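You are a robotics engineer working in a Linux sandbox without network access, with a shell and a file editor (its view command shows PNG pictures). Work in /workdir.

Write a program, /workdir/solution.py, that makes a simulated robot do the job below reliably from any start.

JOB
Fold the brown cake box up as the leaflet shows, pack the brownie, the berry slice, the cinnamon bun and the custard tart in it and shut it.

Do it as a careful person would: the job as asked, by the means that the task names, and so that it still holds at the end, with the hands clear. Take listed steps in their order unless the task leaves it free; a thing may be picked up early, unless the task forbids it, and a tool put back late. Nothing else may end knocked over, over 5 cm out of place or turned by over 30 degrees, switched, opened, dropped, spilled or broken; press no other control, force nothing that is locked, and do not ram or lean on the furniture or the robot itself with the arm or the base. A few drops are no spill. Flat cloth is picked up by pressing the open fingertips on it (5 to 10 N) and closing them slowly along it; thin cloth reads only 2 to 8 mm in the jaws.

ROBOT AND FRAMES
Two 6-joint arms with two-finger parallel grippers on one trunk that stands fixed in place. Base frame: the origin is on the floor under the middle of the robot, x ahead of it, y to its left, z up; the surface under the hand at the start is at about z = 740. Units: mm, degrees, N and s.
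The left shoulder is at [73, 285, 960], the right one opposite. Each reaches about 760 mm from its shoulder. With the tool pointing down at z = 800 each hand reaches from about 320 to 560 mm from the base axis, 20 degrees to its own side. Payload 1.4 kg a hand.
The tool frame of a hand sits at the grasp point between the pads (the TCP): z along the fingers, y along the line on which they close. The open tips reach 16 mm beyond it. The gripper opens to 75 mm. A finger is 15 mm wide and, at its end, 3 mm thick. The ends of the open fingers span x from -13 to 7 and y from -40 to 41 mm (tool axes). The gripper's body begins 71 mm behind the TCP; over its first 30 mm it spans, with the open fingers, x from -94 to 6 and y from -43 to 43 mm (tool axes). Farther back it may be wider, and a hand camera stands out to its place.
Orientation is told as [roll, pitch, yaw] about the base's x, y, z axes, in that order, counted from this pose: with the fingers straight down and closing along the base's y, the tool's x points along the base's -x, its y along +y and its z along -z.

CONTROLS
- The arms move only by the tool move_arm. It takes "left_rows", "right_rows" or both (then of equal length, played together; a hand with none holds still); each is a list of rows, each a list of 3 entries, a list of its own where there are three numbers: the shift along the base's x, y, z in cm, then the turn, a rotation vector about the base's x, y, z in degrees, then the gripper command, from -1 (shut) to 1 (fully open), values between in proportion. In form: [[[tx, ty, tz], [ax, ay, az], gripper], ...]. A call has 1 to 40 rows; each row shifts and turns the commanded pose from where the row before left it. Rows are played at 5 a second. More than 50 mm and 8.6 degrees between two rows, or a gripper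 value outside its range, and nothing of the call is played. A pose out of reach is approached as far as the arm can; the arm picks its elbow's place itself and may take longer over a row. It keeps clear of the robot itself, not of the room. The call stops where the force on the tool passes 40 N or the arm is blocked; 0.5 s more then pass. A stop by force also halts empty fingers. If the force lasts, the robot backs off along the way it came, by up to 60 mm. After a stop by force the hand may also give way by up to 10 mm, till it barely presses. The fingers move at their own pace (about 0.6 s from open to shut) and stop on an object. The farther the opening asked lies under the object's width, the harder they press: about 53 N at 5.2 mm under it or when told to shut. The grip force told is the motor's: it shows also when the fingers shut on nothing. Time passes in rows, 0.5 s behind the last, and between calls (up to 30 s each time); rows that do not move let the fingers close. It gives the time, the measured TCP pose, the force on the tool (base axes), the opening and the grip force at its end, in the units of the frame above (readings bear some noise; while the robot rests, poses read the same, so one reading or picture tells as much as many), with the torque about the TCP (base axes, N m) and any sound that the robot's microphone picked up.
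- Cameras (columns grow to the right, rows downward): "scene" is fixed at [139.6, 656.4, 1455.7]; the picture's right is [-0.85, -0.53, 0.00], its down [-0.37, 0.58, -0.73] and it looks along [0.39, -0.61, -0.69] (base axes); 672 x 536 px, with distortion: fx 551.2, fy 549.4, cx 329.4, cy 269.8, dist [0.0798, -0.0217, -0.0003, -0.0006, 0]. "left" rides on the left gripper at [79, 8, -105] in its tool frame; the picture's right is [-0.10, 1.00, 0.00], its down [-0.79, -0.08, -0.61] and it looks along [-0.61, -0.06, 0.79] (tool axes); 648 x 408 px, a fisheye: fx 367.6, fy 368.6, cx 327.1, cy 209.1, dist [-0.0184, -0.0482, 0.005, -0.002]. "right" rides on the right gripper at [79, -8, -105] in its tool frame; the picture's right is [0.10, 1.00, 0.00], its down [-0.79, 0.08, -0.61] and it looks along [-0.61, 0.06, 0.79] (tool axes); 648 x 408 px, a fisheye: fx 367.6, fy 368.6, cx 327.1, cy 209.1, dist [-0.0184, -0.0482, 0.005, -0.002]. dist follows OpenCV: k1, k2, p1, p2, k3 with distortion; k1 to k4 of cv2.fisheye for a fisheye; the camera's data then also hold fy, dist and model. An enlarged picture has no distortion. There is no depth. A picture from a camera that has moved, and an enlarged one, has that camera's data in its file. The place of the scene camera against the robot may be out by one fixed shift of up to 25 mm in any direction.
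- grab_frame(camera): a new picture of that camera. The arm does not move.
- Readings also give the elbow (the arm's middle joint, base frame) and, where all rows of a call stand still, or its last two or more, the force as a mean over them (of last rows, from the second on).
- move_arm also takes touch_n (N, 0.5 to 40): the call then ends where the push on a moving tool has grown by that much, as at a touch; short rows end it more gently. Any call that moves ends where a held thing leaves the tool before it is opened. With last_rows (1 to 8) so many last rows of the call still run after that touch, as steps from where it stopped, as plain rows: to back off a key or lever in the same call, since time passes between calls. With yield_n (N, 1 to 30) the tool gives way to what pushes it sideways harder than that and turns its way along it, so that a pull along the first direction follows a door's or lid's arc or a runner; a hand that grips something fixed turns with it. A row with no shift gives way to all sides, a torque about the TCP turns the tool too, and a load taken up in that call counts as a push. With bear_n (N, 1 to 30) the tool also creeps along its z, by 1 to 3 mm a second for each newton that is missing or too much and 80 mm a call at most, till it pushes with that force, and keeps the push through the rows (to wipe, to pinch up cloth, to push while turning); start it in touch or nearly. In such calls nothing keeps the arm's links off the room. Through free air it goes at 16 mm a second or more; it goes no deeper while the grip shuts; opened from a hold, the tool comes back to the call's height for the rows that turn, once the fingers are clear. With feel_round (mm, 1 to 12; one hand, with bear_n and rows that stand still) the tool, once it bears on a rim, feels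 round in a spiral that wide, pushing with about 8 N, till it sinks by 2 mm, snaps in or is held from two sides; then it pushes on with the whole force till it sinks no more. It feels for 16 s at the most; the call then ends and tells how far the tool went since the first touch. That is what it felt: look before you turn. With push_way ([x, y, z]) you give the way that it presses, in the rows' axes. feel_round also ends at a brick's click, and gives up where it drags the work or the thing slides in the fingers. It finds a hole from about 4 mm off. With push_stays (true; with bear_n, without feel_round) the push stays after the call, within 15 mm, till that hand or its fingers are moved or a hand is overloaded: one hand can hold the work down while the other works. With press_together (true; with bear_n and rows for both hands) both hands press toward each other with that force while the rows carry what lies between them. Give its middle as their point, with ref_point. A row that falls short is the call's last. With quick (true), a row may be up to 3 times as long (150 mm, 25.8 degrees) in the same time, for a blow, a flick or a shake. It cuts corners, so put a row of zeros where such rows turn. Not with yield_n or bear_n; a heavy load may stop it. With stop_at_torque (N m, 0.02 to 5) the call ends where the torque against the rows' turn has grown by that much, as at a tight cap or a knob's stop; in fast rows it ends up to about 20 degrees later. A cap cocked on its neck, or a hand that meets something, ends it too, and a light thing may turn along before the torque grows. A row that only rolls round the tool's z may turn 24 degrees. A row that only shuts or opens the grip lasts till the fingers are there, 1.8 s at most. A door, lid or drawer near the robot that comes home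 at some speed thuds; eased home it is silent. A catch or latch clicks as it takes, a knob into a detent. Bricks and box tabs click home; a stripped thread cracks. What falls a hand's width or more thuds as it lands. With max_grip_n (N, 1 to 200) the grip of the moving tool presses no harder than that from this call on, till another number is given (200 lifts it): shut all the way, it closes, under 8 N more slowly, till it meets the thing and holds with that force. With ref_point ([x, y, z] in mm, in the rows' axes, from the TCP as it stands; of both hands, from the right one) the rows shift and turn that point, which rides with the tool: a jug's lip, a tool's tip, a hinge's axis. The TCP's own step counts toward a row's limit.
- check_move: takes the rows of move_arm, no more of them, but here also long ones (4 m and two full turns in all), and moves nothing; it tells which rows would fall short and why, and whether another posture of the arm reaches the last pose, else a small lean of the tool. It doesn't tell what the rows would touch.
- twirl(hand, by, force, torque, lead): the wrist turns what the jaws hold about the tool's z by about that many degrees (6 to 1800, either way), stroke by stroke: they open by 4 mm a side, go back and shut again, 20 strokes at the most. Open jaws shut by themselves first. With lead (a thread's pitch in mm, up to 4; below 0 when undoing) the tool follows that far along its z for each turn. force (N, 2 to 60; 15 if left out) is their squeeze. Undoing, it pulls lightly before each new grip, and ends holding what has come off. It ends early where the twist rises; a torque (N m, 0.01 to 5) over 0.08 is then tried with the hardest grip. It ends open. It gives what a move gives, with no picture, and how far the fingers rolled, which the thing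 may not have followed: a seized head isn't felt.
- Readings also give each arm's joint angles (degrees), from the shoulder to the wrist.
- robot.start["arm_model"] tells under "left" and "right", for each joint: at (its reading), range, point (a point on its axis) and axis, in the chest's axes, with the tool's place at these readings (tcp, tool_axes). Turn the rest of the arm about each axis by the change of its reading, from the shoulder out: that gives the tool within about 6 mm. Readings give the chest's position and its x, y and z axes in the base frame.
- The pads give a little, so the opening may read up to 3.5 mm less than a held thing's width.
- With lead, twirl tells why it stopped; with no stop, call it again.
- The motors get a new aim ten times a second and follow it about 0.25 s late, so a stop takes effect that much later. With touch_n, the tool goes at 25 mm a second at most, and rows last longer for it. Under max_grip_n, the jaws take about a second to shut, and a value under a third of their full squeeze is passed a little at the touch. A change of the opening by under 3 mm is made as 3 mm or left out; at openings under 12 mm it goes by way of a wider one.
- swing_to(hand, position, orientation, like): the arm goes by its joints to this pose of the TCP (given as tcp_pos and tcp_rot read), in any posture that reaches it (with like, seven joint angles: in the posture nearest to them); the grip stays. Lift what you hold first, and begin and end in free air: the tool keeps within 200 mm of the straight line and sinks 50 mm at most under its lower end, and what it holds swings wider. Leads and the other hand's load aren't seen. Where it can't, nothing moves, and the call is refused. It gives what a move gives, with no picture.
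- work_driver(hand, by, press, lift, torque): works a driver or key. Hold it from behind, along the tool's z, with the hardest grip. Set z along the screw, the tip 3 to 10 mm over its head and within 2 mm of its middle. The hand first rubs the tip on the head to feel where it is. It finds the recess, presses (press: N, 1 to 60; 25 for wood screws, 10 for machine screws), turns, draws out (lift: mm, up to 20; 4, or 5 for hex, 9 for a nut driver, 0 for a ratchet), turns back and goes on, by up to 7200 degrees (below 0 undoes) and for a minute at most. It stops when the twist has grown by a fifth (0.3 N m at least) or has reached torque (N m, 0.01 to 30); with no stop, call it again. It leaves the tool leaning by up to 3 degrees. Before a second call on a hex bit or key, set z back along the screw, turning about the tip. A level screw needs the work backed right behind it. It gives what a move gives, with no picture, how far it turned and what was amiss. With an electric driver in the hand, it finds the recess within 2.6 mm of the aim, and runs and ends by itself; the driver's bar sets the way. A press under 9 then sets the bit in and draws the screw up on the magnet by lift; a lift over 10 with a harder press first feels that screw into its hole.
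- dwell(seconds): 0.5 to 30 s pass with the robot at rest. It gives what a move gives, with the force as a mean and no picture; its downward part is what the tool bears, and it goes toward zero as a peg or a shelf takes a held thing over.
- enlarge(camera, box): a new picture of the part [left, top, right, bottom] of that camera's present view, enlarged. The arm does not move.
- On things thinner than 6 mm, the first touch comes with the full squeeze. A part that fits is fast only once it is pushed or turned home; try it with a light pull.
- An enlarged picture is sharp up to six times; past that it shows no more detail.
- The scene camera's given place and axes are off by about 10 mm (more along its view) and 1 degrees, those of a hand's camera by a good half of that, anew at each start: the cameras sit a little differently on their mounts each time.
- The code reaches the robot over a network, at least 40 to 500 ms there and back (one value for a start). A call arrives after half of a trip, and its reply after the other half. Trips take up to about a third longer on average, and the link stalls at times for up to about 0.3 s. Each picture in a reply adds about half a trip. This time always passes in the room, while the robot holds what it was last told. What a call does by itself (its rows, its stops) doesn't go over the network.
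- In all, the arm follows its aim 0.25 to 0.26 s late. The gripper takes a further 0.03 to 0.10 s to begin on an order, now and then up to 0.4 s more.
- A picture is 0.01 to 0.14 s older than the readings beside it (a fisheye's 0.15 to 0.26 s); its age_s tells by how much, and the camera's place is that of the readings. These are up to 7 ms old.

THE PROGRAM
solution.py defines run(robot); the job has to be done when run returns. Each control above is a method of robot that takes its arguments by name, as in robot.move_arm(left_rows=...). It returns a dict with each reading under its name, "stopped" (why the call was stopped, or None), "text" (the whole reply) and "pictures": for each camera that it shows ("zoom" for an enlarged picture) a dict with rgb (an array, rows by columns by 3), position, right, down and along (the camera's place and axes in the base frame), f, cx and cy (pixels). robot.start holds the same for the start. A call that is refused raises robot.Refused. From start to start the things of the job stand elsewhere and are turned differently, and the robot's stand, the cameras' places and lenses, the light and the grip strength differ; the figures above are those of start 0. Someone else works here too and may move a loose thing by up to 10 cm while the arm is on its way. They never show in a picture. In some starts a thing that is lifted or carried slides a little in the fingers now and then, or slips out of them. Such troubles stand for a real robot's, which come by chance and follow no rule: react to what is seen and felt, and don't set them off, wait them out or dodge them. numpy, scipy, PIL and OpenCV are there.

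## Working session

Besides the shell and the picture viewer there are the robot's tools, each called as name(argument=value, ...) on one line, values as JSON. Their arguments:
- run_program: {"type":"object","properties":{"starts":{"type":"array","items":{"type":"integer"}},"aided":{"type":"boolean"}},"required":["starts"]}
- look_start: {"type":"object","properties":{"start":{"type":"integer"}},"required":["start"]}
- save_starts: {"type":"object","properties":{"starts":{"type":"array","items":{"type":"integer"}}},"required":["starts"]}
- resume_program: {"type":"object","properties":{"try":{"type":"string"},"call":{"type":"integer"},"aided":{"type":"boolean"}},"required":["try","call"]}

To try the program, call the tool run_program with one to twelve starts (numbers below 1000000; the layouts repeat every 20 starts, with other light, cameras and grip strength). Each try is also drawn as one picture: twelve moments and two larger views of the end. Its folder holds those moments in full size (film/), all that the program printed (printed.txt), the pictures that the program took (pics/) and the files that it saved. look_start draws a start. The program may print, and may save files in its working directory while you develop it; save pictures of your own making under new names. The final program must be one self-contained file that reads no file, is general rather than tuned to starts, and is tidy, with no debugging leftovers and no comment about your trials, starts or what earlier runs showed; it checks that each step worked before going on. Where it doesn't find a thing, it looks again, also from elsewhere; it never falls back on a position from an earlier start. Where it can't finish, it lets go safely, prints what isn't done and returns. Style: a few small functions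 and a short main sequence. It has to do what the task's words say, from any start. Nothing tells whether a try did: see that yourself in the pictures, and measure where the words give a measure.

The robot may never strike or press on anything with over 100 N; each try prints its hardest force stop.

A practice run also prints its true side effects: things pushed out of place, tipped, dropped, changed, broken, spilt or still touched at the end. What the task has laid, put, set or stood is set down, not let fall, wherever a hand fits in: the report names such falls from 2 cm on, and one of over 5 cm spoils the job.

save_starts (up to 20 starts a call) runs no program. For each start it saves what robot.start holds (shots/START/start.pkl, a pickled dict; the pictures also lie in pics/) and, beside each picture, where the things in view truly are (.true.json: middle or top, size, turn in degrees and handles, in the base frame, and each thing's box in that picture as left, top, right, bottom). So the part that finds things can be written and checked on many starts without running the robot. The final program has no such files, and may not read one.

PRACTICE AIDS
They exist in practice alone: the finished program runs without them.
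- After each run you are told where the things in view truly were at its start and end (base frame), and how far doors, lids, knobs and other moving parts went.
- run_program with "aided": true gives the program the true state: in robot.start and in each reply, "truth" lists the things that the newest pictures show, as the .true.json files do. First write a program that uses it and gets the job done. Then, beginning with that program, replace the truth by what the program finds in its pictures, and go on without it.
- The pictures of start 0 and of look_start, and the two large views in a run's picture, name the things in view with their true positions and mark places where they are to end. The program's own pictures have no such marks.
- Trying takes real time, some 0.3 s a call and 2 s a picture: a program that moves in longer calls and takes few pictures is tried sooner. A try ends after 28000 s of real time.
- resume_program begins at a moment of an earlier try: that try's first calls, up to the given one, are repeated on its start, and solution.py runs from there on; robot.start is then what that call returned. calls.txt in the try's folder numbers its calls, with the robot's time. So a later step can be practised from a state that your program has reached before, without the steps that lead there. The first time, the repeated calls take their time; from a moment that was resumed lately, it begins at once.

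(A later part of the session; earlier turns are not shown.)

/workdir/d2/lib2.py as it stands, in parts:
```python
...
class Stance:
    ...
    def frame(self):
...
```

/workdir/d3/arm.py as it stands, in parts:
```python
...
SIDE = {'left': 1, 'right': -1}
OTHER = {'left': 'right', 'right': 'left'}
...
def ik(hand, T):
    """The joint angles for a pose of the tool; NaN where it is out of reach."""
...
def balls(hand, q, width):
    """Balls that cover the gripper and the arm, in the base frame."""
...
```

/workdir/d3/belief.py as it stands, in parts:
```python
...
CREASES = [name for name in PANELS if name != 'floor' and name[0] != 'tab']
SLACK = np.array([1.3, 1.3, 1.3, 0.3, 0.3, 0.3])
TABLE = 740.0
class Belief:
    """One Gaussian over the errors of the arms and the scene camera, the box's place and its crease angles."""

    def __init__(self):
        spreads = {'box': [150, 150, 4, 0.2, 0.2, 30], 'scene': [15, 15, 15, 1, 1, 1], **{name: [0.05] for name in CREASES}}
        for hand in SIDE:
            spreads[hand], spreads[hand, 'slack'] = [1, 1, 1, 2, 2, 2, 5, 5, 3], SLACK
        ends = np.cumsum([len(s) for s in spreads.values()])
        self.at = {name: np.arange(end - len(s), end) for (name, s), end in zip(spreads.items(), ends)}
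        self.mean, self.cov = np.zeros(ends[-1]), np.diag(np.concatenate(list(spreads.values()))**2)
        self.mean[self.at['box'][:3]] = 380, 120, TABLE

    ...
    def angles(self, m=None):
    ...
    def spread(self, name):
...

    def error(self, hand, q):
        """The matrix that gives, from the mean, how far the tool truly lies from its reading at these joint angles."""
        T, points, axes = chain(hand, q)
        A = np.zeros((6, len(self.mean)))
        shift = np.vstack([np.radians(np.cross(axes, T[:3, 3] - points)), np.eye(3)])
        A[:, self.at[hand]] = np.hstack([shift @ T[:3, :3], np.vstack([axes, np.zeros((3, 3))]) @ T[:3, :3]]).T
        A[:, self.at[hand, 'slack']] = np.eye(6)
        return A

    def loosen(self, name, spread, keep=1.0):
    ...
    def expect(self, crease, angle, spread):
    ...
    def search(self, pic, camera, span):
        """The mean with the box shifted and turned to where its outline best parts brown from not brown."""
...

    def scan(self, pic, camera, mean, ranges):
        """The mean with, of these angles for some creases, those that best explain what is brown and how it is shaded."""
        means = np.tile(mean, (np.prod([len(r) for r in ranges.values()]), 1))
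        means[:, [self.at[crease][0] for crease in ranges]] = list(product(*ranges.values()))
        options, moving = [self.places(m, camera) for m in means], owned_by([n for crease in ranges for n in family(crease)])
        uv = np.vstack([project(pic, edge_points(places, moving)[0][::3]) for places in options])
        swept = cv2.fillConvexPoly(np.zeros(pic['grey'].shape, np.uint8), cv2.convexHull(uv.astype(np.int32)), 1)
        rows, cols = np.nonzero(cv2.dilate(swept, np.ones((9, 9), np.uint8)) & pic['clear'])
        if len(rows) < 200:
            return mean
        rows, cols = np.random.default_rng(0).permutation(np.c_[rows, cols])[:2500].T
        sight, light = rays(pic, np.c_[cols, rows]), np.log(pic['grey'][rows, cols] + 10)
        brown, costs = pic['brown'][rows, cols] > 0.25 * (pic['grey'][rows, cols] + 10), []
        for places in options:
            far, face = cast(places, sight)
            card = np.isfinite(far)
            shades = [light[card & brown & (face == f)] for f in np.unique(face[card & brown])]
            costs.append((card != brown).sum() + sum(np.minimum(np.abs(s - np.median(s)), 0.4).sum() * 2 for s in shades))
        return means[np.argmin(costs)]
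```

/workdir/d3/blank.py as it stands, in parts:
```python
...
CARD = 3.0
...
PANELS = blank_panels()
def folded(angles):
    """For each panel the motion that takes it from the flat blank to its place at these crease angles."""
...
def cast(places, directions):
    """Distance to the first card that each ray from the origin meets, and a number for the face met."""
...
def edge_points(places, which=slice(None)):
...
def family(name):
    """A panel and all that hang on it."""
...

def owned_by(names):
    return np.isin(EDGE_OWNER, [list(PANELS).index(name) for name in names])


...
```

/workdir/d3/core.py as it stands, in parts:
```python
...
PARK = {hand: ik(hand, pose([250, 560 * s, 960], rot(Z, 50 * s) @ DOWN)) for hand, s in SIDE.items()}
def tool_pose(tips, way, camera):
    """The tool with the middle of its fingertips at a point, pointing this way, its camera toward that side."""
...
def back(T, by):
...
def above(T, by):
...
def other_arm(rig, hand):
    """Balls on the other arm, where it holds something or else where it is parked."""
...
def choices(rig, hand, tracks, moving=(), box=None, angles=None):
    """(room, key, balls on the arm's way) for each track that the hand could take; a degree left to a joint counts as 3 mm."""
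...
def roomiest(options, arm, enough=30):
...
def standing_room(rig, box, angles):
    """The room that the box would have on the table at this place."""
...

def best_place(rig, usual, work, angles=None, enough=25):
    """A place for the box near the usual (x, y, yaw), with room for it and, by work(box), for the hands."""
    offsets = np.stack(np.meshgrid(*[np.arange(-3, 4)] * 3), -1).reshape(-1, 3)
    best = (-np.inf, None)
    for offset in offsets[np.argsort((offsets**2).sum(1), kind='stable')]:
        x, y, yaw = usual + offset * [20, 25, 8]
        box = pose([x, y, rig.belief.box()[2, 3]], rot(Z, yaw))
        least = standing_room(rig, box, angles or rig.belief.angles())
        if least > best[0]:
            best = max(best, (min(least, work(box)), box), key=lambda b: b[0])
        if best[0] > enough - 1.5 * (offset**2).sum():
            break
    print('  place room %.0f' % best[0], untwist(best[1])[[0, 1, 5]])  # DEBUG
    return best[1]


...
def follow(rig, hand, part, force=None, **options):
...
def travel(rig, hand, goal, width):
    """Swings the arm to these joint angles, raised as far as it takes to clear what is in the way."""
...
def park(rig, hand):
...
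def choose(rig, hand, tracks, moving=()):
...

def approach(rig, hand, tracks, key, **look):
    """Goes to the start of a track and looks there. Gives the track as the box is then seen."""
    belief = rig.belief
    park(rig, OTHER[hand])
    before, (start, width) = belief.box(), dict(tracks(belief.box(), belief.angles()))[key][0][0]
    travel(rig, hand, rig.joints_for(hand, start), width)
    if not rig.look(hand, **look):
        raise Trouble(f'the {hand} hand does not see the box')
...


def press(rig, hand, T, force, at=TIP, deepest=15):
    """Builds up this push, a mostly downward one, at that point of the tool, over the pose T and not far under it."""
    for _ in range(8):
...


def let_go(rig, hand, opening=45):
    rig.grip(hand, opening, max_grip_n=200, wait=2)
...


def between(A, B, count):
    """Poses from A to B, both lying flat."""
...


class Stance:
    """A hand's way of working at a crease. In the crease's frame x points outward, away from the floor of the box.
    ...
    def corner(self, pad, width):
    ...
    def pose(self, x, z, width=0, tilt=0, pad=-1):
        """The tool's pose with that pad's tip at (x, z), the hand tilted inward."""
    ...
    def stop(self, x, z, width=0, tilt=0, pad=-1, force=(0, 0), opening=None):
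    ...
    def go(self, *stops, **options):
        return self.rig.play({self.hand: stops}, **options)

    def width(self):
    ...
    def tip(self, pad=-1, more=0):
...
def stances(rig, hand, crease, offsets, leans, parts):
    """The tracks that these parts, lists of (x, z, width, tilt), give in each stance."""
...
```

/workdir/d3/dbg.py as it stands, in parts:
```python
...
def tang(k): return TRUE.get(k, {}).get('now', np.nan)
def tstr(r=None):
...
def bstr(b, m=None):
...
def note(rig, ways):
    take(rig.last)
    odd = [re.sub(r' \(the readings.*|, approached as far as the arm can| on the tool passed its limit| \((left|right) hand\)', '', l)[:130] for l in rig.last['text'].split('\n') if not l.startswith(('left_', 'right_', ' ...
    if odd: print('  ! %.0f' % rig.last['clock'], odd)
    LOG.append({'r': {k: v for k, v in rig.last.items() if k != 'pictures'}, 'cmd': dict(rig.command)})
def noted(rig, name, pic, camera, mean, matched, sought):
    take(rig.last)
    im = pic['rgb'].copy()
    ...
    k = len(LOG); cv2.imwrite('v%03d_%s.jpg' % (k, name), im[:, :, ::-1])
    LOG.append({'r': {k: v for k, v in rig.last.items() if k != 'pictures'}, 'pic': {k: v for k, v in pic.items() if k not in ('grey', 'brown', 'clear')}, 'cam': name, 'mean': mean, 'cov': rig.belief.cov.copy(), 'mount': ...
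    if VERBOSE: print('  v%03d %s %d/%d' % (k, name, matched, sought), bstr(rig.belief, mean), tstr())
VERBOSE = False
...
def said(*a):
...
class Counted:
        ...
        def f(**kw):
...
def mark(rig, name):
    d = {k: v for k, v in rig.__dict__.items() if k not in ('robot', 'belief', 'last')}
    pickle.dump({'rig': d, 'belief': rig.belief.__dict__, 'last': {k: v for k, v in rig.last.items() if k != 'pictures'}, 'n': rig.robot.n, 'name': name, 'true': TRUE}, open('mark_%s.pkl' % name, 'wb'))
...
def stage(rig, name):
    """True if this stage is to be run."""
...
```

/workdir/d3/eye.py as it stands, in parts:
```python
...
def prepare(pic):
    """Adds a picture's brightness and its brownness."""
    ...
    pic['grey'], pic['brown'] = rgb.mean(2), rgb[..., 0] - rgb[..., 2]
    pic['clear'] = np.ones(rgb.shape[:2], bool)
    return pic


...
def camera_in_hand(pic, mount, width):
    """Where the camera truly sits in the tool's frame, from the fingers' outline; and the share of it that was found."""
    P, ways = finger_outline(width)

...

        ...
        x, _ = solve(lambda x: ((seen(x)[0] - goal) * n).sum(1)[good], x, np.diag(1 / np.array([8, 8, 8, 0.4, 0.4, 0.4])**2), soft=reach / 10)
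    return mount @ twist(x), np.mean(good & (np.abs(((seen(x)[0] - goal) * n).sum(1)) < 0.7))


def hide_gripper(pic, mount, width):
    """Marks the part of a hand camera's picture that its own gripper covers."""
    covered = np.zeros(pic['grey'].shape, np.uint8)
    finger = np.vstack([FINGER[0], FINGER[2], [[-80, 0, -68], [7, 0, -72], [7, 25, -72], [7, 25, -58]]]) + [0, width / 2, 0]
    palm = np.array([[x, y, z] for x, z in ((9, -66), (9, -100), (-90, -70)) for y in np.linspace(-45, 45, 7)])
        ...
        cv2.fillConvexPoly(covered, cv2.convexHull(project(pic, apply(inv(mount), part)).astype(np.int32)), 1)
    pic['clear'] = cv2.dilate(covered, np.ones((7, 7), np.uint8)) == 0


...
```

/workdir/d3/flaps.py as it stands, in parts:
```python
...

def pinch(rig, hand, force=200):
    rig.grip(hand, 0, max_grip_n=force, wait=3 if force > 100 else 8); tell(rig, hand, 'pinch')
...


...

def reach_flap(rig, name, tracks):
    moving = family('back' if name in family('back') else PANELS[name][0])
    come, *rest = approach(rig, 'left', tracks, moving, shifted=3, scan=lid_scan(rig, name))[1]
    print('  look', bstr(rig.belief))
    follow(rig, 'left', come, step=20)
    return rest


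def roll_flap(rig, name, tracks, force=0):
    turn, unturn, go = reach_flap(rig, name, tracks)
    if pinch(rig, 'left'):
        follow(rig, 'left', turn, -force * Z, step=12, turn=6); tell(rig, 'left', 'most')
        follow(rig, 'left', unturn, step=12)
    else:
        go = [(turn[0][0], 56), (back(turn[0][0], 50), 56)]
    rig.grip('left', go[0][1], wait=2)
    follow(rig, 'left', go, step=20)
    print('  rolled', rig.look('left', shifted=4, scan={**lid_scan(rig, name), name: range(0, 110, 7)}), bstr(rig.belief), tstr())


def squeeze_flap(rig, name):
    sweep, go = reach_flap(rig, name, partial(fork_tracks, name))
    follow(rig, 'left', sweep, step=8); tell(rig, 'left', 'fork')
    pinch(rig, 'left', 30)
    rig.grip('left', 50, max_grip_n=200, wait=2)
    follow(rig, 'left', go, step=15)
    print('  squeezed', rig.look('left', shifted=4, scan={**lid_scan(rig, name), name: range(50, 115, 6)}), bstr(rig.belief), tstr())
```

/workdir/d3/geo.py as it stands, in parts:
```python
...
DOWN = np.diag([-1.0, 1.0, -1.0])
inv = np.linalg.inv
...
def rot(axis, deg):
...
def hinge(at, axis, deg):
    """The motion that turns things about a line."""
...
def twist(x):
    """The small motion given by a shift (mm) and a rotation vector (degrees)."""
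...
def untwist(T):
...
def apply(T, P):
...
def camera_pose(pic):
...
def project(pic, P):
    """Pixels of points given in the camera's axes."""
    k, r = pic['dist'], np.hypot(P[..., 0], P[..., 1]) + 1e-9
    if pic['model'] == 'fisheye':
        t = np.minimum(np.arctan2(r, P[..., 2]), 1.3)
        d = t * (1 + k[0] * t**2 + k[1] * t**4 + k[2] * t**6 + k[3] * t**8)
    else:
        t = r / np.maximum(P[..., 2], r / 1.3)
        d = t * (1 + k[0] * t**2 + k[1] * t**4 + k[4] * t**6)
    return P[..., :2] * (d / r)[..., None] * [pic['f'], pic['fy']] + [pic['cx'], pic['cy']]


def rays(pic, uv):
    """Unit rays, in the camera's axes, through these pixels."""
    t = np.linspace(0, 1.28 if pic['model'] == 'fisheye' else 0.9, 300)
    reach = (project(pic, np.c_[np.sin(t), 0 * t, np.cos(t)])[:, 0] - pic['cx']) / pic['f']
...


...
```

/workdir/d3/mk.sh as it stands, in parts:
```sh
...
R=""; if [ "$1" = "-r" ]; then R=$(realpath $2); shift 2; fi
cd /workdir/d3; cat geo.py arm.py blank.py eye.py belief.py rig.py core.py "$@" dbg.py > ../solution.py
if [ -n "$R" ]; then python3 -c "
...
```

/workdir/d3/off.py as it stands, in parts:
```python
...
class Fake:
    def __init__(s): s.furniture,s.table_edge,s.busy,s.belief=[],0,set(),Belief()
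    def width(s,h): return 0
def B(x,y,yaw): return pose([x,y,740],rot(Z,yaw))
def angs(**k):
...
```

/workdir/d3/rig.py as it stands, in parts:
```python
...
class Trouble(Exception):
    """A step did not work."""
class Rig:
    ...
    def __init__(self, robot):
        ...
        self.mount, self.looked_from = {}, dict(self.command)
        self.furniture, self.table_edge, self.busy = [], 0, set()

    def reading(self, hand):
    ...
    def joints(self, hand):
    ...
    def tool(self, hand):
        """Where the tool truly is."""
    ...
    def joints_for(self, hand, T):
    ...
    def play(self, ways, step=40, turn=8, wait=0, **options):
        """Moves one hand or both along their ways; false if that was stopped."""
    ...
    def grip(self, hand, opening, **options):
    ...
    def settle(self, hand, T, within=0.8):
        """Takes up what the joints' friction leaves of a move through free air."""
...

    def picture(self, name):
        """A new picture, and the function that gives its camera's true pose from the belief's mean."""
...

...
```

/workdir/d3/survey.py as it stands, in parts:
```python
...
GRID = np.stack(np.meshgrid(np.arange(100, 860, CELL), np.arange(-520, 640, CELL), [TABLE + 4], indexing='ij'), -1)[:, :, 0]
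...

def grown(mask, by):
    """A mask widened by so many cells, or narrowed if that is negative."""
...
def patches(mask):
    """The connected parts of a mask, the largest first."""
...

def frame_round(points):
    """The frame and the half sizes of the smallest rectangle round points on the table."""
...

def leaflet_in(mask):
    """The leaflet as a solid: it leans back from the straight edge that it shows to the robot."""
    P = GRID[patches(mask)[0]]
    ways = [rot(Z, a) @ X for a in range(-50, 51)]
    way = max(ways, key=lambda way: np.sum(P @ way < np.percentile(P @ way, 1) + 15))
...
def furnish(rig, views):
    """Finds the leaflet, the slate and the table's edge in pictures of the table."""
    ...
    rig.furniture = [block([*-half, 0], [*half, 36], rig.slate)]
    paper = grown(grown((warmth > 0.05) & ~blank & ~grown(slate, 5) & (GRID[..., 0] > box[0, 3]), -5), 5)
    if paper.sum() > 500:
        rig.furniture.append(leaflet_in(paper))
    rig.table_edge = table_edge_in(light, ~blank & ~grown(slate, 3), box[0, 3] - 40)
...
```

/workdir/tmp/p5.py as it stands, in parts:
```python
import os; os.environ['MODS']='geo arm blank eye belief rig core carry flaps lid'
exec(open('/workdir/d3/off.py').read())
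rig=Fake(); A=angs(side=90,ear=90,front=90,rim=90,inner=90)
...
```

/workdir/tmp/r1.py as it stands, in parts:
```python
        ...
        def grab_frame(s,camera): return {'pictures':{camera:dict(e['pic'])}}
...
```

View /workdir/tmp/a.png

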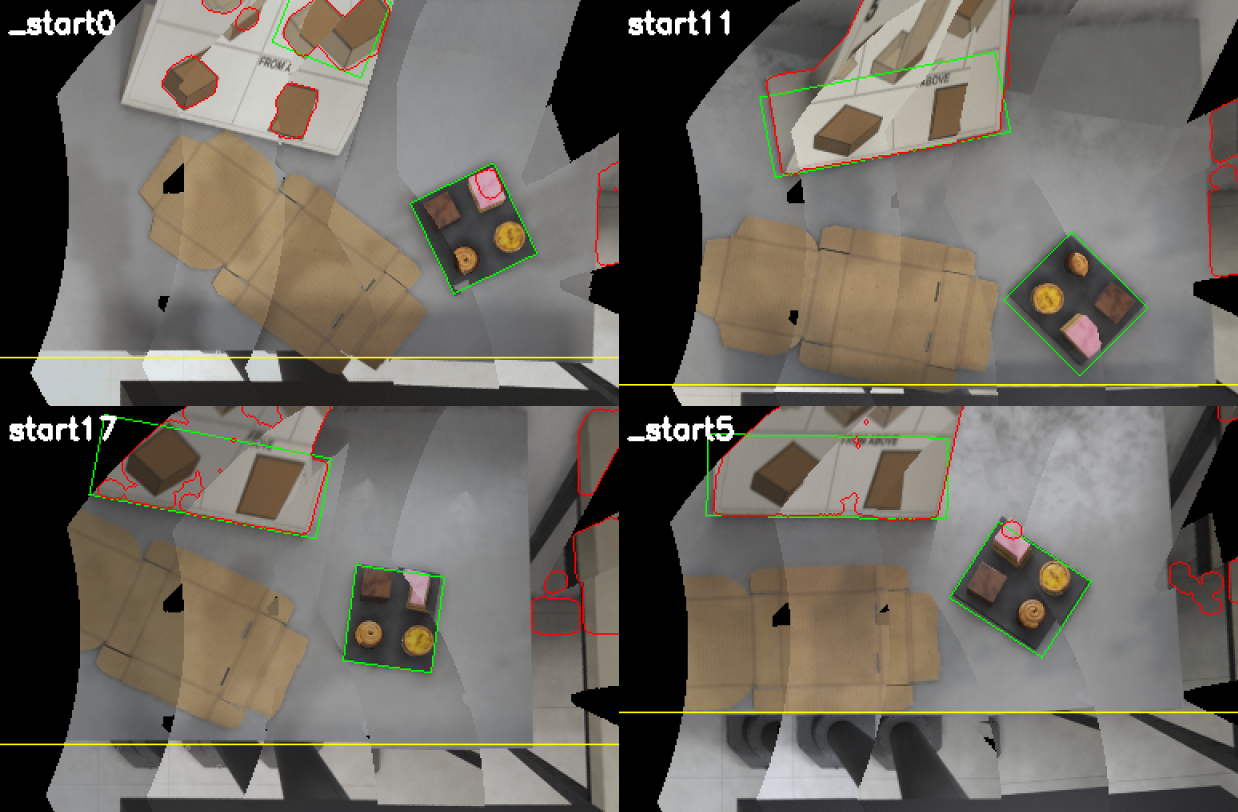

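```bash
cd /workdir; rm -rf d3_old; cp -r d3 d3_old
python3 - <<'E'
import re
s=open('d3/belief.py').read()
s=s.replace("the errors of the arms and the scene camera, the box's place","the errors of the arms, the box's place")
s=s.replace(" 'scene': [15, 15, 15, 1, 1, 1],","")
s=s.replace("""    def error(self, hand, q):""","""    def unsure(self):
        return [name for name in CREASES if self.spread(name)[0] > 5]

    def error(self, hand, q):""")
i=s.index("    def scan(self")
s=s[:i]+'''    def scan(self, pic, camera, mean, creases):
        """The mean with these creases at the angles that best explain what is brown and how it is shaded."""
        at = [self.at[crease][0] for crease in creases]
        spreads = np.sqrt(self.cov[at, at])
        tried = np.array(list(product(*[np.linspace(-2, 2, 2 * int(spread / 3) + 3) for spread in spreads])))
        means = np.tile(mean, (len(tried), 1))
        means[:, at] = self.mean[at] + tried * spreads
        options, moving = [self.places(m, camera) for m in means], owned_by(families(creases))
        uv = np.vstack([project(pic, edge_points(places, moving)[0][::3]) for places in options])
        swept = cv2.fillConvexPoly(np.zeros(pic['grey'].shape, np.uint8), cv2.convexHull(uv.astype(np.int32)), 1)
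        rows, cols = np.nonzero(grown(swept, 4) & pic['clear'])
        if len(rows) < 200:
            return mean
        rows, cols = np.random.default_rng(0).permutation(np.c_[rows, cols])[:2500].T
        sight, light = rays(pic, np.c_[cols, rows]), np.log(pic['grey'][rows, cols] + 10)
        brown, costs = pic['brown'][rows, cols] > 0.25 * (pic['grey'][rows, cols] + 10), 2 * (tried**2).sum(1)
        for i, places in enumerate(options):
            far, face = cast(places, sight)
            card = np.isfinite(far)
            shades = [light[card & brown & (face == f)] for f in np.unique(face[card & brown])]
            costs[i] += (card != brown).sum() + sum(np.minimum(np.abs(s - np.median(s)), 0.4).sum() * 2 for s in shades)
        return means[costs.argmin()]

    def update(self, pic, camera, span):
        """Takes in a picture, in which the box may lie that far from where it is expected. False if the box is not found."""
        self.loosen('box', np.array([1, 1, 0, 0, 0, 0.2]) * span)
        unsure, start = self.unsure(), self.search(pic, camera, span) if span else self.mean
        fit = self.fit(pic, camera, start, (40, 25, 12, 6, 3) if self.spread('box')[0] > 5 else (20, 12, 6, 3), families(unsure))
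        mean = fit[0]
        for i in range(0, len(unsure), 2):
            mean = self.scan(pic, camera, mean, unsure[i:i + 2])
        if unsure:
            fit = _, _, matched, sought = self.fit(pic, camera, mean, (14, 8, 5, 3))
            missed = [c for c in unsure if owned_by(family(c))[matched].sum() < max(5, 0.4 * owned_by(family(c))[sought].sum())]
            if missed:
                fit = self.fit(pic, camera, fit[0], (6, 3), families(missed))
        self.mean, self.cov, matched, sought = fit
        self.score = len(matched), len(sought)  # DEBUG
        return len(matched) > max(25, 0.5 * len(sought))
'''
open('d3/belief.py','w').write(s)

s=open('d3/blank.py').read()
s=s.replace('''def owned_by(names):''','''def families(names):
    return [member for name in names for member in family(name)]


def owned_by(names):''')
open('d3/blank.py','w').write(s)

s=open('d3/survey.py').read()
i,j=s.index('def grown('),s.index('def frame_round')
masks=s[i:j]; s=s[:i]+s[j:]
s=s.replace("(warmth > 0.05) & ~blank","(light + 4 * warmth > 0.22) & ~blank")
s=s.replace("""    if paper.sum() > 500:
        rig.furniture.append(leaflet_in(paper))""","""    paper = max(patches(paper), key=lambda p: (p & vivid).sum(), default=paper)
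    if paper.sum() > 500:
        rig.furniture.append(leaflet_in(GRID[paper]))""")
s=s.replace("def leaflet_in(mask):","def leaflet_in(P):").replace("    P = GRID[patches(mask)[0]]\n","")
s+='''

def table_views(rig):
    """Goes over the table with the hand cameras; gives each picture with its camera's pose, and whether it showed the box."""
    for hand, x, y, turn in (('left', 370, 260, -90), ('left', 370, 450, -90), ('left', 370, 80, -90), ('right', 370, -80, -75), ('right', 400, -280, 0)):
        if hand not in rig.busy:
            park(rig, OTHER[hand])
            travel(rig, hand, ik(hand, pose([x, y, TABLE + 225], rot(Z, turn) @ DOWN)), 75)
            found = rig.look(hand, shifted=0, spans=(0, 130) if rig.belief.spread('box')[0] < 50 else (250,))
            yield rig.view, found


def survey(rig):
    rig.look('left', spans=(250,))
    views, found = zip(*table_views(rig))
    if not any(found):
        raise Trouble('the box is not found')
    furnish(rig, views)
    print('edge', rig.table_edge, 'slate', untwist(rig.slate)[[0, 1, 5]], len(rig.furniture), found, bstr(rig.belief))  # DEBUG


def view_tracks(middle, bearing, box, angles):
    for turn, height in product((0, 20, -20, 40, -40), (215, 185)):
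        way = rot(Z, bearing + turn) @ X
        yield (turn, height), [[(box @ tool_pose([0, middle, height] - 105 * way, -Z, -way), 75)]]


def inspect(rig):
    """Looks down on the box, from one side after another, till its place and its creases are known."""
    belief, seen = rig.belief, False
    on_lid = set(belief.unsure()) & set(family('back')) or belief.angles()['lid'] > 15
    for view in ((130, 0), (130, 50), (100, -50)) if on_lid else ((0, -90), (0, 0), (0, 70)):
        tracks = partial(view_tracks, *view)
        room, key, _ = roomiest(choices(rig, 'left', tracks), other_arm(rig, 'left'))
        if room > 0:
            go_to(rig, 'left', tracks, key)
            seen = rig.look('left', shifted=0 if seen else 10) or seen
        if seen and not belief.unsure():
            break
    if not seen:
        belief.loosen('box', [60, 60, 0, 0, 0, 15])
        if not any(found for _, found in table_views(rig)):
            raise Trouble('the box is lost')
    print('    ', bstr(belief), tstr(), *map(short, belief.unsure()))  # DEBUG


def until(rig, task, done, step, tries=5):
    """Tries a step, and looks at the box after each try, till it is done."""
    for attempt in range(tries):
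        if done():
            return
        try:
            step(attempt)
        except Trouble as trouble:
            print(f'Another try to {task}: {trouble}.')
            for hand in SIDE:
                withdraw(rig, hand)
        inspect(rig)
    if not done():
        raise Trouble(f'could not {task}')
'''
open('d3/survey.py','w').write(s)
s=open('d3/geo.py').read()
s=s.rstrip('\n')+'\n\n\n'+masks.rstrip('\n')+'\n'
s=s.replace("""    if pic['model'] == 'fisheye':
        t = np.minimum(np.arctan2(r, P[..., 2]), 1.3)
        d = t * (1 + k[0] * t**2 + k[1] * t**4 + k[2] * t**6 + k[3] * t**8)
    else:
        t = r / np.maximum(P[..., 2], r / 1.3)
        d = t * (1 + k[0] * t**2 + k[1] * t**4 + k[4] * t**6)
""","""    t = np.minimum(np.arctan2(r, P[..., 2]), 1.3)
    d = t * (1 + k[0] * t**2 + k[1] * t**4 + k[2] * t**6 + k[3] * t**8)
""").replace("1.28 if pic['model'] == 'fisheye' else 0.9","1.28").replace("Pixels of points given in the camera's axes.","Pixels of points given in a fisheye camera's axes.")
open('d3/geo.py','w').write(s)

s=open('d3/eye.py').read()
s=s.replace("""    pic['clear'] = np.ones(rgb.shape[:2], bool)
""","")
s=s.replace('''def hide_gripper(pic, mount, width):
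    """Marks the part of a hand camera's picture that its own gripper covers."""
    covered = np.zeros(pic['grey'].shape, np.uint8)
''','''def hide_robot(pic, mount, width, arm=()):
    """Marks what the camera's own gripper and the other arm, balls in the camera's axes, leave clear of a picture."""
    covered = np.ones(pic['grey'].shape, np.uint8)
    cv2.circle(covered, (round(pic['cx']), round(pic['cy'])), round(0.94 * pic['f']), 0, -1)
    for *middle, radius in arm:
        if middle[2] > radius:
            cv2.circle(covered, project(pic, np.array(middle)).astype(int).tolist(), int(pic['f'] * radius / np.linalg.norm(middle)), 1, -1)
''').replace("    pic['clear'] = cv2.dilate(covered, np.ones((7, 7), np.uint8)) == 0","    pic['clear'] = ~grown(covered, 3)")
s=s.replace("""from the fingers' outline; and the share of it that was found.""","from the fingers' outline.").replace("    return mount @ twist(x), np.mean(good & (np.abs(((seen(x)[0] - goal) * n).sum(1)) < 0.7))","    return mount @ twist(x)")
open('d3/eye.py','w').write(s)

s=open('d3/rig.py').read()
i=s.index("    def picture(self")
s=s[:i]+'''    def picture(self, hand):
        """A new picture, and the function that gives its camera's true pose from the belief's mean."""
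        self.last = {**self.last, **self.robot.grab_frame(camera=hand)}
        pic, other = prepare(self.last['pictures'][hand]), OTHER[hand]
        if hand not in self.mount:
            self.mount[hand] = camera_in_hand(pic, self.told[hand], self.width(hand))
        read, error = camera_pose(pic) @ inv(self.told[hand]), self.belief.error(hand, self.joints(hand))
        keep = 0.9 * np.exp(-np.linalg.norm(untwist(inv(self.looked_from[hand]) @ read) / [150, 150, 150, 40, 40, 40]))
        self.belief.loosen((hand, 'slack'), SLACK * np.sqrt(1 - keep**2), keep)
        self.looked_from[hand] = read

        def camera(mean):
            return read @ twist(error @ mean) @ self.mount[hand]

        arm = balls(other, self.joints(other), self.width(other))
        arm[:, :3] = apply(inv(camera(self.belief.mean)) @ self.tool(other) @ inv(self.reading(other)), arm[:, :3])
        hide_robot(pic, self.mount[hand], self.width(hand), arm)
        return pic, camera

    def look(self, hand, shifted=3.0, spans=(0, 130)):
        """Brings the belief up to date with a picture of the box, which may have shifted. False if it is not found."""
        pic, camera = self.picture(hand)
        self.belief.loosen('box', np.array([1, 1, 0, 0, 0, 0.4]) * shifted)
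        for span in spans:
            belief = deepcopy(self.belief)
            found = belief.update(pic, camera, span)
            noted(self, hand, pic, camera, belief, span)  # DEBUG
            if found:
                self.belief.mean, self.belief.cov = belief.mean, belief.cov
                break
        self.view = pic, camera(self.belief.mean)
        return found
'''
s=s.replace("        self.furniture, self.table_edge, self.busy = [], 0, set()","        self.furniture, self.table_edge, self.slate, self.view, self.busy = [], 0, None, None, set()")
open('d3/rig.py','w').write(s)

s=open('d3/dbg.py').read()
s=s.replace("def noted(rig, name, pic, camera, mean, matched, sought):\n","def noted(rig, name, pic, camera, belief, span):\n    mean, (matched, sought) = belief.mean, belief.score\n")
s=s.replace("'cov': rig.belief.cov.copy(),","'prior': (rig.belief.mean.copy(), rig.belief.cov.copy()), 'clear': np.packbits(pic['clear']), 'span': span, 'score': belief.score,")
s=s.replace("if k not in ('robot', 'belief', 'last')}","if k not in ('robot', 'belief', 'last', 'view')}")
s=s.replace("    if VERBOSE: print(","    if VERBOSE or matched < 0.5 * sought and rig.slate is not None: print(")
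s=s.replace("re.sub(r' \\(the readings.*|","re.sub(r' \\(the readings.*|; the commanded pose is now the measured one|")
s=s.replace(" and 'joints allow' not in l]"," and 'joints allow' not in l and 'left the tool' not in l]")
open('d3/dbg.py','w').write(s)

s=open('d3/core.py').read()
i,j=s.index("def approach("),s.index("def press(")
s=s[:i]+'''def go_to(rig, hand, tracks, key):
    park(rig, OTHER[hand])
    start, width = dict(tracks(rig.belief.box(), rig.belief.angles()))[key][0][0]
    travel(rig, hand, rig.joints_for(hand, start), width)


def approach(rig, hand, tracks, key):
    """Goes to the start of a track and looks there. Gives the track as the box is then seen."""
    belief, before = rig.belief, rig.belief.box()
    go_to(rig, hand, tracks, key)
    if not rig.look(hand):
        raise Trouble(f'the {hand} hand does not see the box')
    if np.linalg.norm(untwist(inv(before) @ belief.box()) * [1, 1, 1, 0, 0, 2]) > 35:
        raise Trouble('the box has been moved')
    return dict(tracks(belief.box(), belief.angles()))[key]


'''+s[j:]
i,j=s.index("def let_go("),s.index("def between(")
s=s[:i]+'''def withdraw(rig, hand):
    """Eases off, opens the hand and draws it up and away."""
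    T, opening = rig.reading(hand), min(75, rig.width(hand) + 35)
    if np.abs(rig.joints(hand) - PARK[hand]).max() > 6:
        rig.play({hand: [(T, rig.opening[hand]), *[(T, opening)] * 3, (above(back(T, 50), 35), opening)]}, step=15, max_grip_n=200)
    rig.busy.discard(hand)


'''+s[j:]
s=s.replace("""        return self.rig.play({self.hand: stops}, **options)
""","""        if not self.rig.play({self.hand: stops}, **options):
            raise Trouble(f'the {self.hand} hand ran into something')
""")
s=s.replace("""        least = standing_room(rig, box, angles or rig.belief.angles())
""","""        least = min(standing_room(rig, B, angles) + more for B, more in zip(between(now, box, 3)[1:], (15, 0)))
""").replace("""def best_place(rig, usual, work, angles=None, enough=25):""","""def best_place(rig, usual, work, enough=25):""").replace("""    best = (-np.inf, None)
    for offset in""","""    best, now, angles = (-np.inf, None), rig.belief.box(), rig.belief.angles()
    for offset in""").replace("pose([x, y, rig.belief.box()[2, 3]], rot(Z, yaw))","pose([x, y, now[2, 3]], rot(Z, yaw))")
open('d3/core.py','w').write(s)
E
sed -i 's/belief.py rig.py core.py/belief.py rig.py core.py survey.py/' d3/mk.sh
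cat > d3/carry.py <<'E'


# ---------------------------------------------------------------- shifting the box

HOME = (395, 190, 0)


def tipped(box, grasp, most):
    """The part in which a hand tips the box forward, over its front crease."""
    return [(above(box, min(2, a / 5)) @ hinge([0, -91.5, 0], X, a) @ grasp, 0) for a in np.linspace(0, most, 12 if most else 1)]


def carry_tracks(goal, tip, box, angles):
    for lean, s, v, c in product((20, 30, 10, 0) if tip else (0, 20, -20), (-1, 1), (-35,) if tip else (25, -25), (-1, 1)):
        if angles['side', s] > 55:
            grasp = folded({('side', s): min(88, angles['side', s])})['side', s] @ tool_pose([s * 110, v, 1.5], rot(Z, s * lean) @ (-s * X), c * Y)
            yield (lean, s, v, c), ([(back(box @ grasp, 70), 60), (box @ grasp, 60)], [(B @ grasp, 0) for B in between(box, goal, 8)],
                                    tipped(goal, grasp, tip), [(goal @ grasp, 40), (back(goal @ grasp, 70), 40)])


def pinch(rig, hand, force=200):
    """Shuts a hand on card."""
    rig.grip(hand, 0, max_grip_n=force, wait=3 if force > 100 else 10)
    if rig.width(hand) < 1.2:
        raise Trouble(f'the {hand} hand missed the card')


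def slide(rig, hand, goal):
    """Slides the box, which that hand holds, to a new place. Gives the hand's pose in the box's frame."""
    belief = rig.belief
    now = belief.box()
    grasp, far = inv(now) @ rig.tool(hand), np.linalg.norm(untwist(inv(now) @ goal))
    belief.mean[belief.at['box']] = untwist(goal)
    belief.loosen('box', np.array([1, 1, 0, 0, 0, 0.4]) * min(8, far / 4))
    follow(rig, hand, [(B @ grasp, 0) for B in between(now, goal, 8)], -1.5 * Z, step=15, turn=3, wait=1)
    return grasp


def carry(rig, goal, tip=0):
    """The left hand slides the box to a place by a side wall, and there tips it forward by that much."""
    tracks = partial(carry_tracks, goal, tip)
    come, *_, leave = approach(rig, 'left', tracks, choose(rig, 'left', tracks, PANELS))
    follow(rig, 'left', come, step=20)
    pinch(rig, 'left')
    arc = tipped(goal, slide(rig, 'left', goal), tip)
    if tip:
        rig.belief.expect('front', 0.4 * tip, 10)
        follow(rig, 'left', arc + arc[::-1], step=15, turn=5)
    rig.grip('left', 40, wait=2)
    follow(rig, 'left', leave, step=20)


def room_for(rig, hand, steps, moving, box=None):
    """The room that a hand has for all of these steps' tracks."""
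    arm = balls(OTHER[hand], PARK[OTHER[hand]], 0)
    return min(roomiest(choices(rig, hand, tracks, moving, box), arm)[0] for tracks in steps)


def make_room(rig, steps, moving, usual=HOME):
    """Carries the box to where the left hand has room for these steps, unless it has that here."""
    belief, work = rig.belief, partial(room_for, rig, 'left', steps, moving)
    here = min(work(), standing_room(rig, belief.box(), belief.angles()) + 10)
    if here < 15 and max(belief.angles()['side', s] for s in (-1, 1)) > 55:
        goal = best_place(rig, usual, work)
        if min(work(goal), standing_room(rig, goal, belief.angles()) + 10) > here + 4:
            carry(rig, goal)
            inspect(rig)
E
cat > d3/sides.py <<'E'


# ---------------------------------------------------------------- the side walls

BITE = [[(-30, 85, 75, 0)], [(-18, 3, 75, -2), (-18, 3, 55, 42), (-55, 3, 75, 0), (-55, 3, 30, 42)]]


def side_tracks(rig, s):
    return stances(rig, 'left', ('side', s), (0, -35, 35), (10, 20, 0, -10, 30), BITE)


def behind(angle, r, off=4):
    """The point, in a crease's frame, that lies off the middle of a wall at that angle, on its outer side."""
    c, s = np.cos(np.radians(angle)), np.sin(np.radians(angle))
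    return r * c + off * s, 1.5 + r * s - off * c


def nip(hand, width, tilts, push, grip):
    """A small step in which the hand closes and tilts about its inner fingertip, which keeps bearing on the floor."""
    opening, at = max(width, hand.width() - 6), hand.tip(-1, 6)
    hand.go(*[hand.stop(*at, (hand.width() + opening) / 2 + 6, tilt, force=(-push / 5, -push), opening=opening) for tilt in tilts], max_grip_n=grip)
    TRACE.append('%.0f' % tang(hand.crease))  # DEBUG


def overbend(hand, most):
    """The outer fingertip alone presses a wall down as far as that angle, and eases off again."""
    rig = hand.rig
    start, floor = (rig.command['left'], rig.opening['left']), hand.tip()[1] - CARD
    for tilt, push in ((35, 18), (28, 21), (24, 24), (24, 26), (24, 28), (24, 29), (24, 30), (24, 30)):
        x, z = hand.tip(1)
        TRACE.append('%.0f/%.0f(%.0f,%.0f;%.0f,%.0f)' % (tang(hand.crease), np.degrees(np.arctan2(z - floor - 1.5, x)) + 2.5, x, z - floor, *hand.push()))  # DEBUG
        if np.degrees(np.arctan2(z - floor - 1.5, x)) + 2.5 > most:
            break
        hand.go(hand.stop(x, z, hand.width(), tilt, 1, (-0.3 * push, -push), start[1]), step=6, turn=2.5, max_grip_n=40)
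    hand.go(start, step=6, turn=3)


def bend(hand, inside, push, most):
    """Takes the wall by its edge, then, once it can be closed on, by its outer face."""
    for tilts in (range(0, 19, 3), (21, 24, 27), (31, 34), (37, 40), *[(40,)] * 3):
        if hand.width() > 1.1 * inside:
            nip(hand, inside, tilts, push, 12)
    reach, start = -hand.tip()[0], hand.tilt()
    if hand.width() < 1.1 * inside + 12 and reach > 25:
        for angle in (116, 124, 131, 138):
            x, z = np.subtract(behind(angle, 0.66 * reach, 1.5), (-reach, 4))
            if np.hypot(x, z) < hand.width() - 2:
                tilt = np.degrees(np.arctan2(z, x))
                nip(hand, np.hypot(x, z), np.linspace(start, tilt, int(abs(tilt - start) / 3) + 2)[1:], push, 28)
                start = tilt
        if reach > 42:
            overbend(hand, most)


def bite(rig, s, attempt):
    """One fingertip holds the floor down; the other pad takes a side wall, and the hand tilts and closes."""
    belief, name, tracks = rig.belief, ('side', s), side_tracks(rig, s)
    make_room(rig, [tracks], family(name))
    key = choose(rig, 'left', tracks, family(name))
    approach(rig, 'left', tracks, key)
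    hand, angle = Stance(rig, 'left', belief.box(), name, *key), belief.angles()[name]
    inside, push = min(55, 68 - 51 * np.cos(np.radians(angle - 4))), 22 if angle < 28 else 17
    level = (-1.5, -0.5, -2.4)[attempt % 3] if angle < 4 else 0
    T = hand.pose(37.5 - inside, 3 + 0.65 * level, 75, level, 0)
    follow(rig, 'left', [(above(T, 75), 75), (above(T, 8), 75)], step=15, max_grip_n=200)
    rig.settle('left', above(T, 8), 1.5)
    rig.go('left', T, step=4)
    press(rig, 'left', T, -push * Z, hand.corner(0 if angle < 4 else -1, 75), deepest=10)
    TRACE[:] = ['  bite %.0f:' % angle]  # DEBUG
    belief.expect(name, min(angle + 15, 85), 18)
    for t in (-1, 1):
        belief.loosen(('ear', s, t), 12 if angle > 62 else 1)
    rig.grip('left', 60, max_grip_n=12, wait=3)
    try:  # DEBUG
        bend(hand, inside, push, 151 + attempt / 2)
    finally:  # DEBUG
        print(*TRACE)  # DEBUG
    at, tilt, widths = hand.tip(-1, 6), hand.tilt(), [*np.arange(hand.width(), 75, 8), 75, 75]
    hand.go(*[hand.stop(*at, width + 6, tilt, force=(0, -5), opening=lag) for width, lag in zip(widths[1:], widths)],
            hand.stop(at[0], 45, 81, tilt, opening=75), hand.stop(*BITE[0][0]), step=20, max_grip_n=200)


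TRACE = []  # DEBUG


def raise_sides(rig):
    for s in sorted((1, -1), key=lambda s: -min(15, room_for(rig, 'left', [side_tracks(rig, s)], ()))):
        until(rig, 'raise a side wall', lambda: rig.belief.angles()['side', s] > 86.5, partial(bite, rig, s), 12)
E
python3 - <<'E'
s=open('/workdir/d3/flaps.py').read()
i=s.index('def pinch(')
s=s[:i]+'''def reach_flap(rig, name, tracks):
    """Brings the open left hand to a flap; gives the rest of its track."""
    moving = family('back' if name in family('back') else PANELS[name][0])
    come, *rest = approach(rig, 'left', tracks, choose(rig, 'left', tracks, moving))
    follow(rig, 'left', come, step=20)
    for crease in ('back', 'lid') if name in family('lid') else (PANELS[name][0],):
        rig.belief.loosen(crease, 6 if name in family('lid') else 2)
    rig.belief.loosen(name, 25)
    return rest


def roll_flap(rig, name, tracks, force=0):
    turn, unturn, leave = reach_flap(rig, name, tracks)
    pinch(rig, 'left')
    follow(rig, 'left', turn, -force * Z, step=12, turn=6)
    print('  rolled %.0f w%.1f' % (tang(name), rig.width('left')))  # DEBUG
    follow(rig, 'left', unturn, step=12)
    if rig.width('left') > 1.2:
        rig.belief.expect(name, 60, 8)
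    rig.grip('left', leave[0][1], wait=2)
    follow(rig, 'left', leave, step=20)


def squeeze_flap(rig, name):
    sweep, leave = reach_flap(rig, name, partial(fork_tracks, name))
    follow(rig, 'left', sweep, step=8)
    pinch(rig, 'left', 30)
    print('  squeezed %.0f w%.1f' % (tang(name), rig.width('left')))  # DEBUG
    if 3.2 < rig.width('left') < 8:
        rig.belief.expect(name, 95, 3)
    rig.grip('left', 50, max_grip_n=200, wait=2)
    follow(rig, 'left', leave, step=15)


def fold_ear(rig, name, attempt):
    steps = partial(roll_tracks, name, 120), partial(fork_tracks, name)
    if rig.belief.angles()[name] < 45:
        make_room(rig, steps, family(PANELS[name][0]))
        roll_flap(rig, name, steps[0], 10)
    else:
        make_room(rig, steps[1:], family(PANELS[name][0]))
        squeeze_flap(rig, name)


def fold_ears(rig):
    for name in product(['ear'], (-1, 1), (1, -1)):
        until(rig, 'fold an ear in', lambda: rig.belief.angles()[name] > 85, partial(fold_ear, rig, name), 7)
'''
open('/workdir/d3/flaps.py','w').write(s)
s=open('/workdir/d3/off.py').read()
s=s.replace("s.furniture,s.table_edge,s.busy,s.belief=[],0,set(),Belief()","s.furniture,s.table_edge,s.busy,s.belief,s.slate=[],0,set(),Belief(),None")
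s+="\ndef said(*a): pass\n"
open('/workdir/d3/off.py','w').write(s)
E
cat > d3/e2.py <<'E'


def trial(rig):
    if stage(rig, 'a'):
        survey(rig)
        raise_sides(rig)
    if stage(rig, 'b'):
        fold_ears(rig)
    stage(rig, 'c')
E
d3/mk.sh carry.py sides.py flaps.py e2.py
cat > tmp/p8.py <<'E'
import os; os.environ['MODS']='geo arm blank eye belief rig core survey carry sides flaps'
exec(open('d3/off.py').read())
rig=Fake()
for place in ((395,190,0),(395,240,0),(360,190,0),(430,190,0),(395,140,0),(395,190,20),(395,190,-20)):
    box=B(*place); out=[]
    for name in product(['ear'], (-1, 1), (1, -1)):
        for tr,a in ((partial(roll_tracks,name,120),-15),(partial(fork_tracks,name),60)):
            A=angs(side=89); A[name]=a
            if name[2]<0: A['ear',name[1],1]=96
            r=roomiest(choices(rig,'left',tr,family(('side',name[1])),box,A),other_arm(rig,'left'))
            out.append('%.0f'%r[0])
    for v in ((0,-90),(0,0),(0,70)): r=roomiest(choices(rig,'left',partial(view_tracks,*v),(),box,angs(side=89)),other_arm(rig,'left')); out.append('v%.0f%s'%r[:2])
    for v in ((130, 0), (130, 50), (100, -50)): r=roomiest(choices(rig,'left',partial(view_tracks,*v),(),box,angs(side=89,back=30,lid=50)),other_arm(rig,'left')); out.append('l%.0f%s'%r[:2])
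    print(place,*out)
E
python3 tmp/p8.py
```

```text
(395, 190, 0) 55 44 55 44 49 44 -inf 28 v38(0, 215) v43(0, 215) v35(0, 215) l44(0, 215) l43(0, 215) l36(0, 215)
(395, 240, 0) 55 44 55 44 29 44 -inf 44 v39(0, 215) v44(0, 215) v39(0, 215) l44(0, 215) l43(0, 215) l36(0, 215)
(360, 190, 0) 30 44 30 44 50 44 -inf 44 v43(0, 215) v44(0, 215) v40(0, 215) l43(0, 215) l44(0, 215) l36(0, 215)
(430, 190, 0) 55 44 55 44 49 44 -inf 25 v30(0, 215) v40(0, 215) v46(0, 185) l42(0, 215) l39(0, 215) l36(0, 215)
(395, 140, 0) 46 44 55 44 55 44 -inf 25 v36(0, 215) v41(0, 215) v40(0, 185) l44(0, 215) l42(0, 215) l36(0, 215)
(395, 190, 20) -11 33 55 44 55 33 -inf 25 v41(0, 215) v42(0, 215) v35(-20, 215) l42(0, 215) l44(0, 215) l36(0, 215)
(395, 190, -20) 55 44 28 39 2 44 11 44 v34(0, 215) v43(0, 215) v39(0, 215) l40(0, 215) l40(0, 215) l36(0, 215)
```

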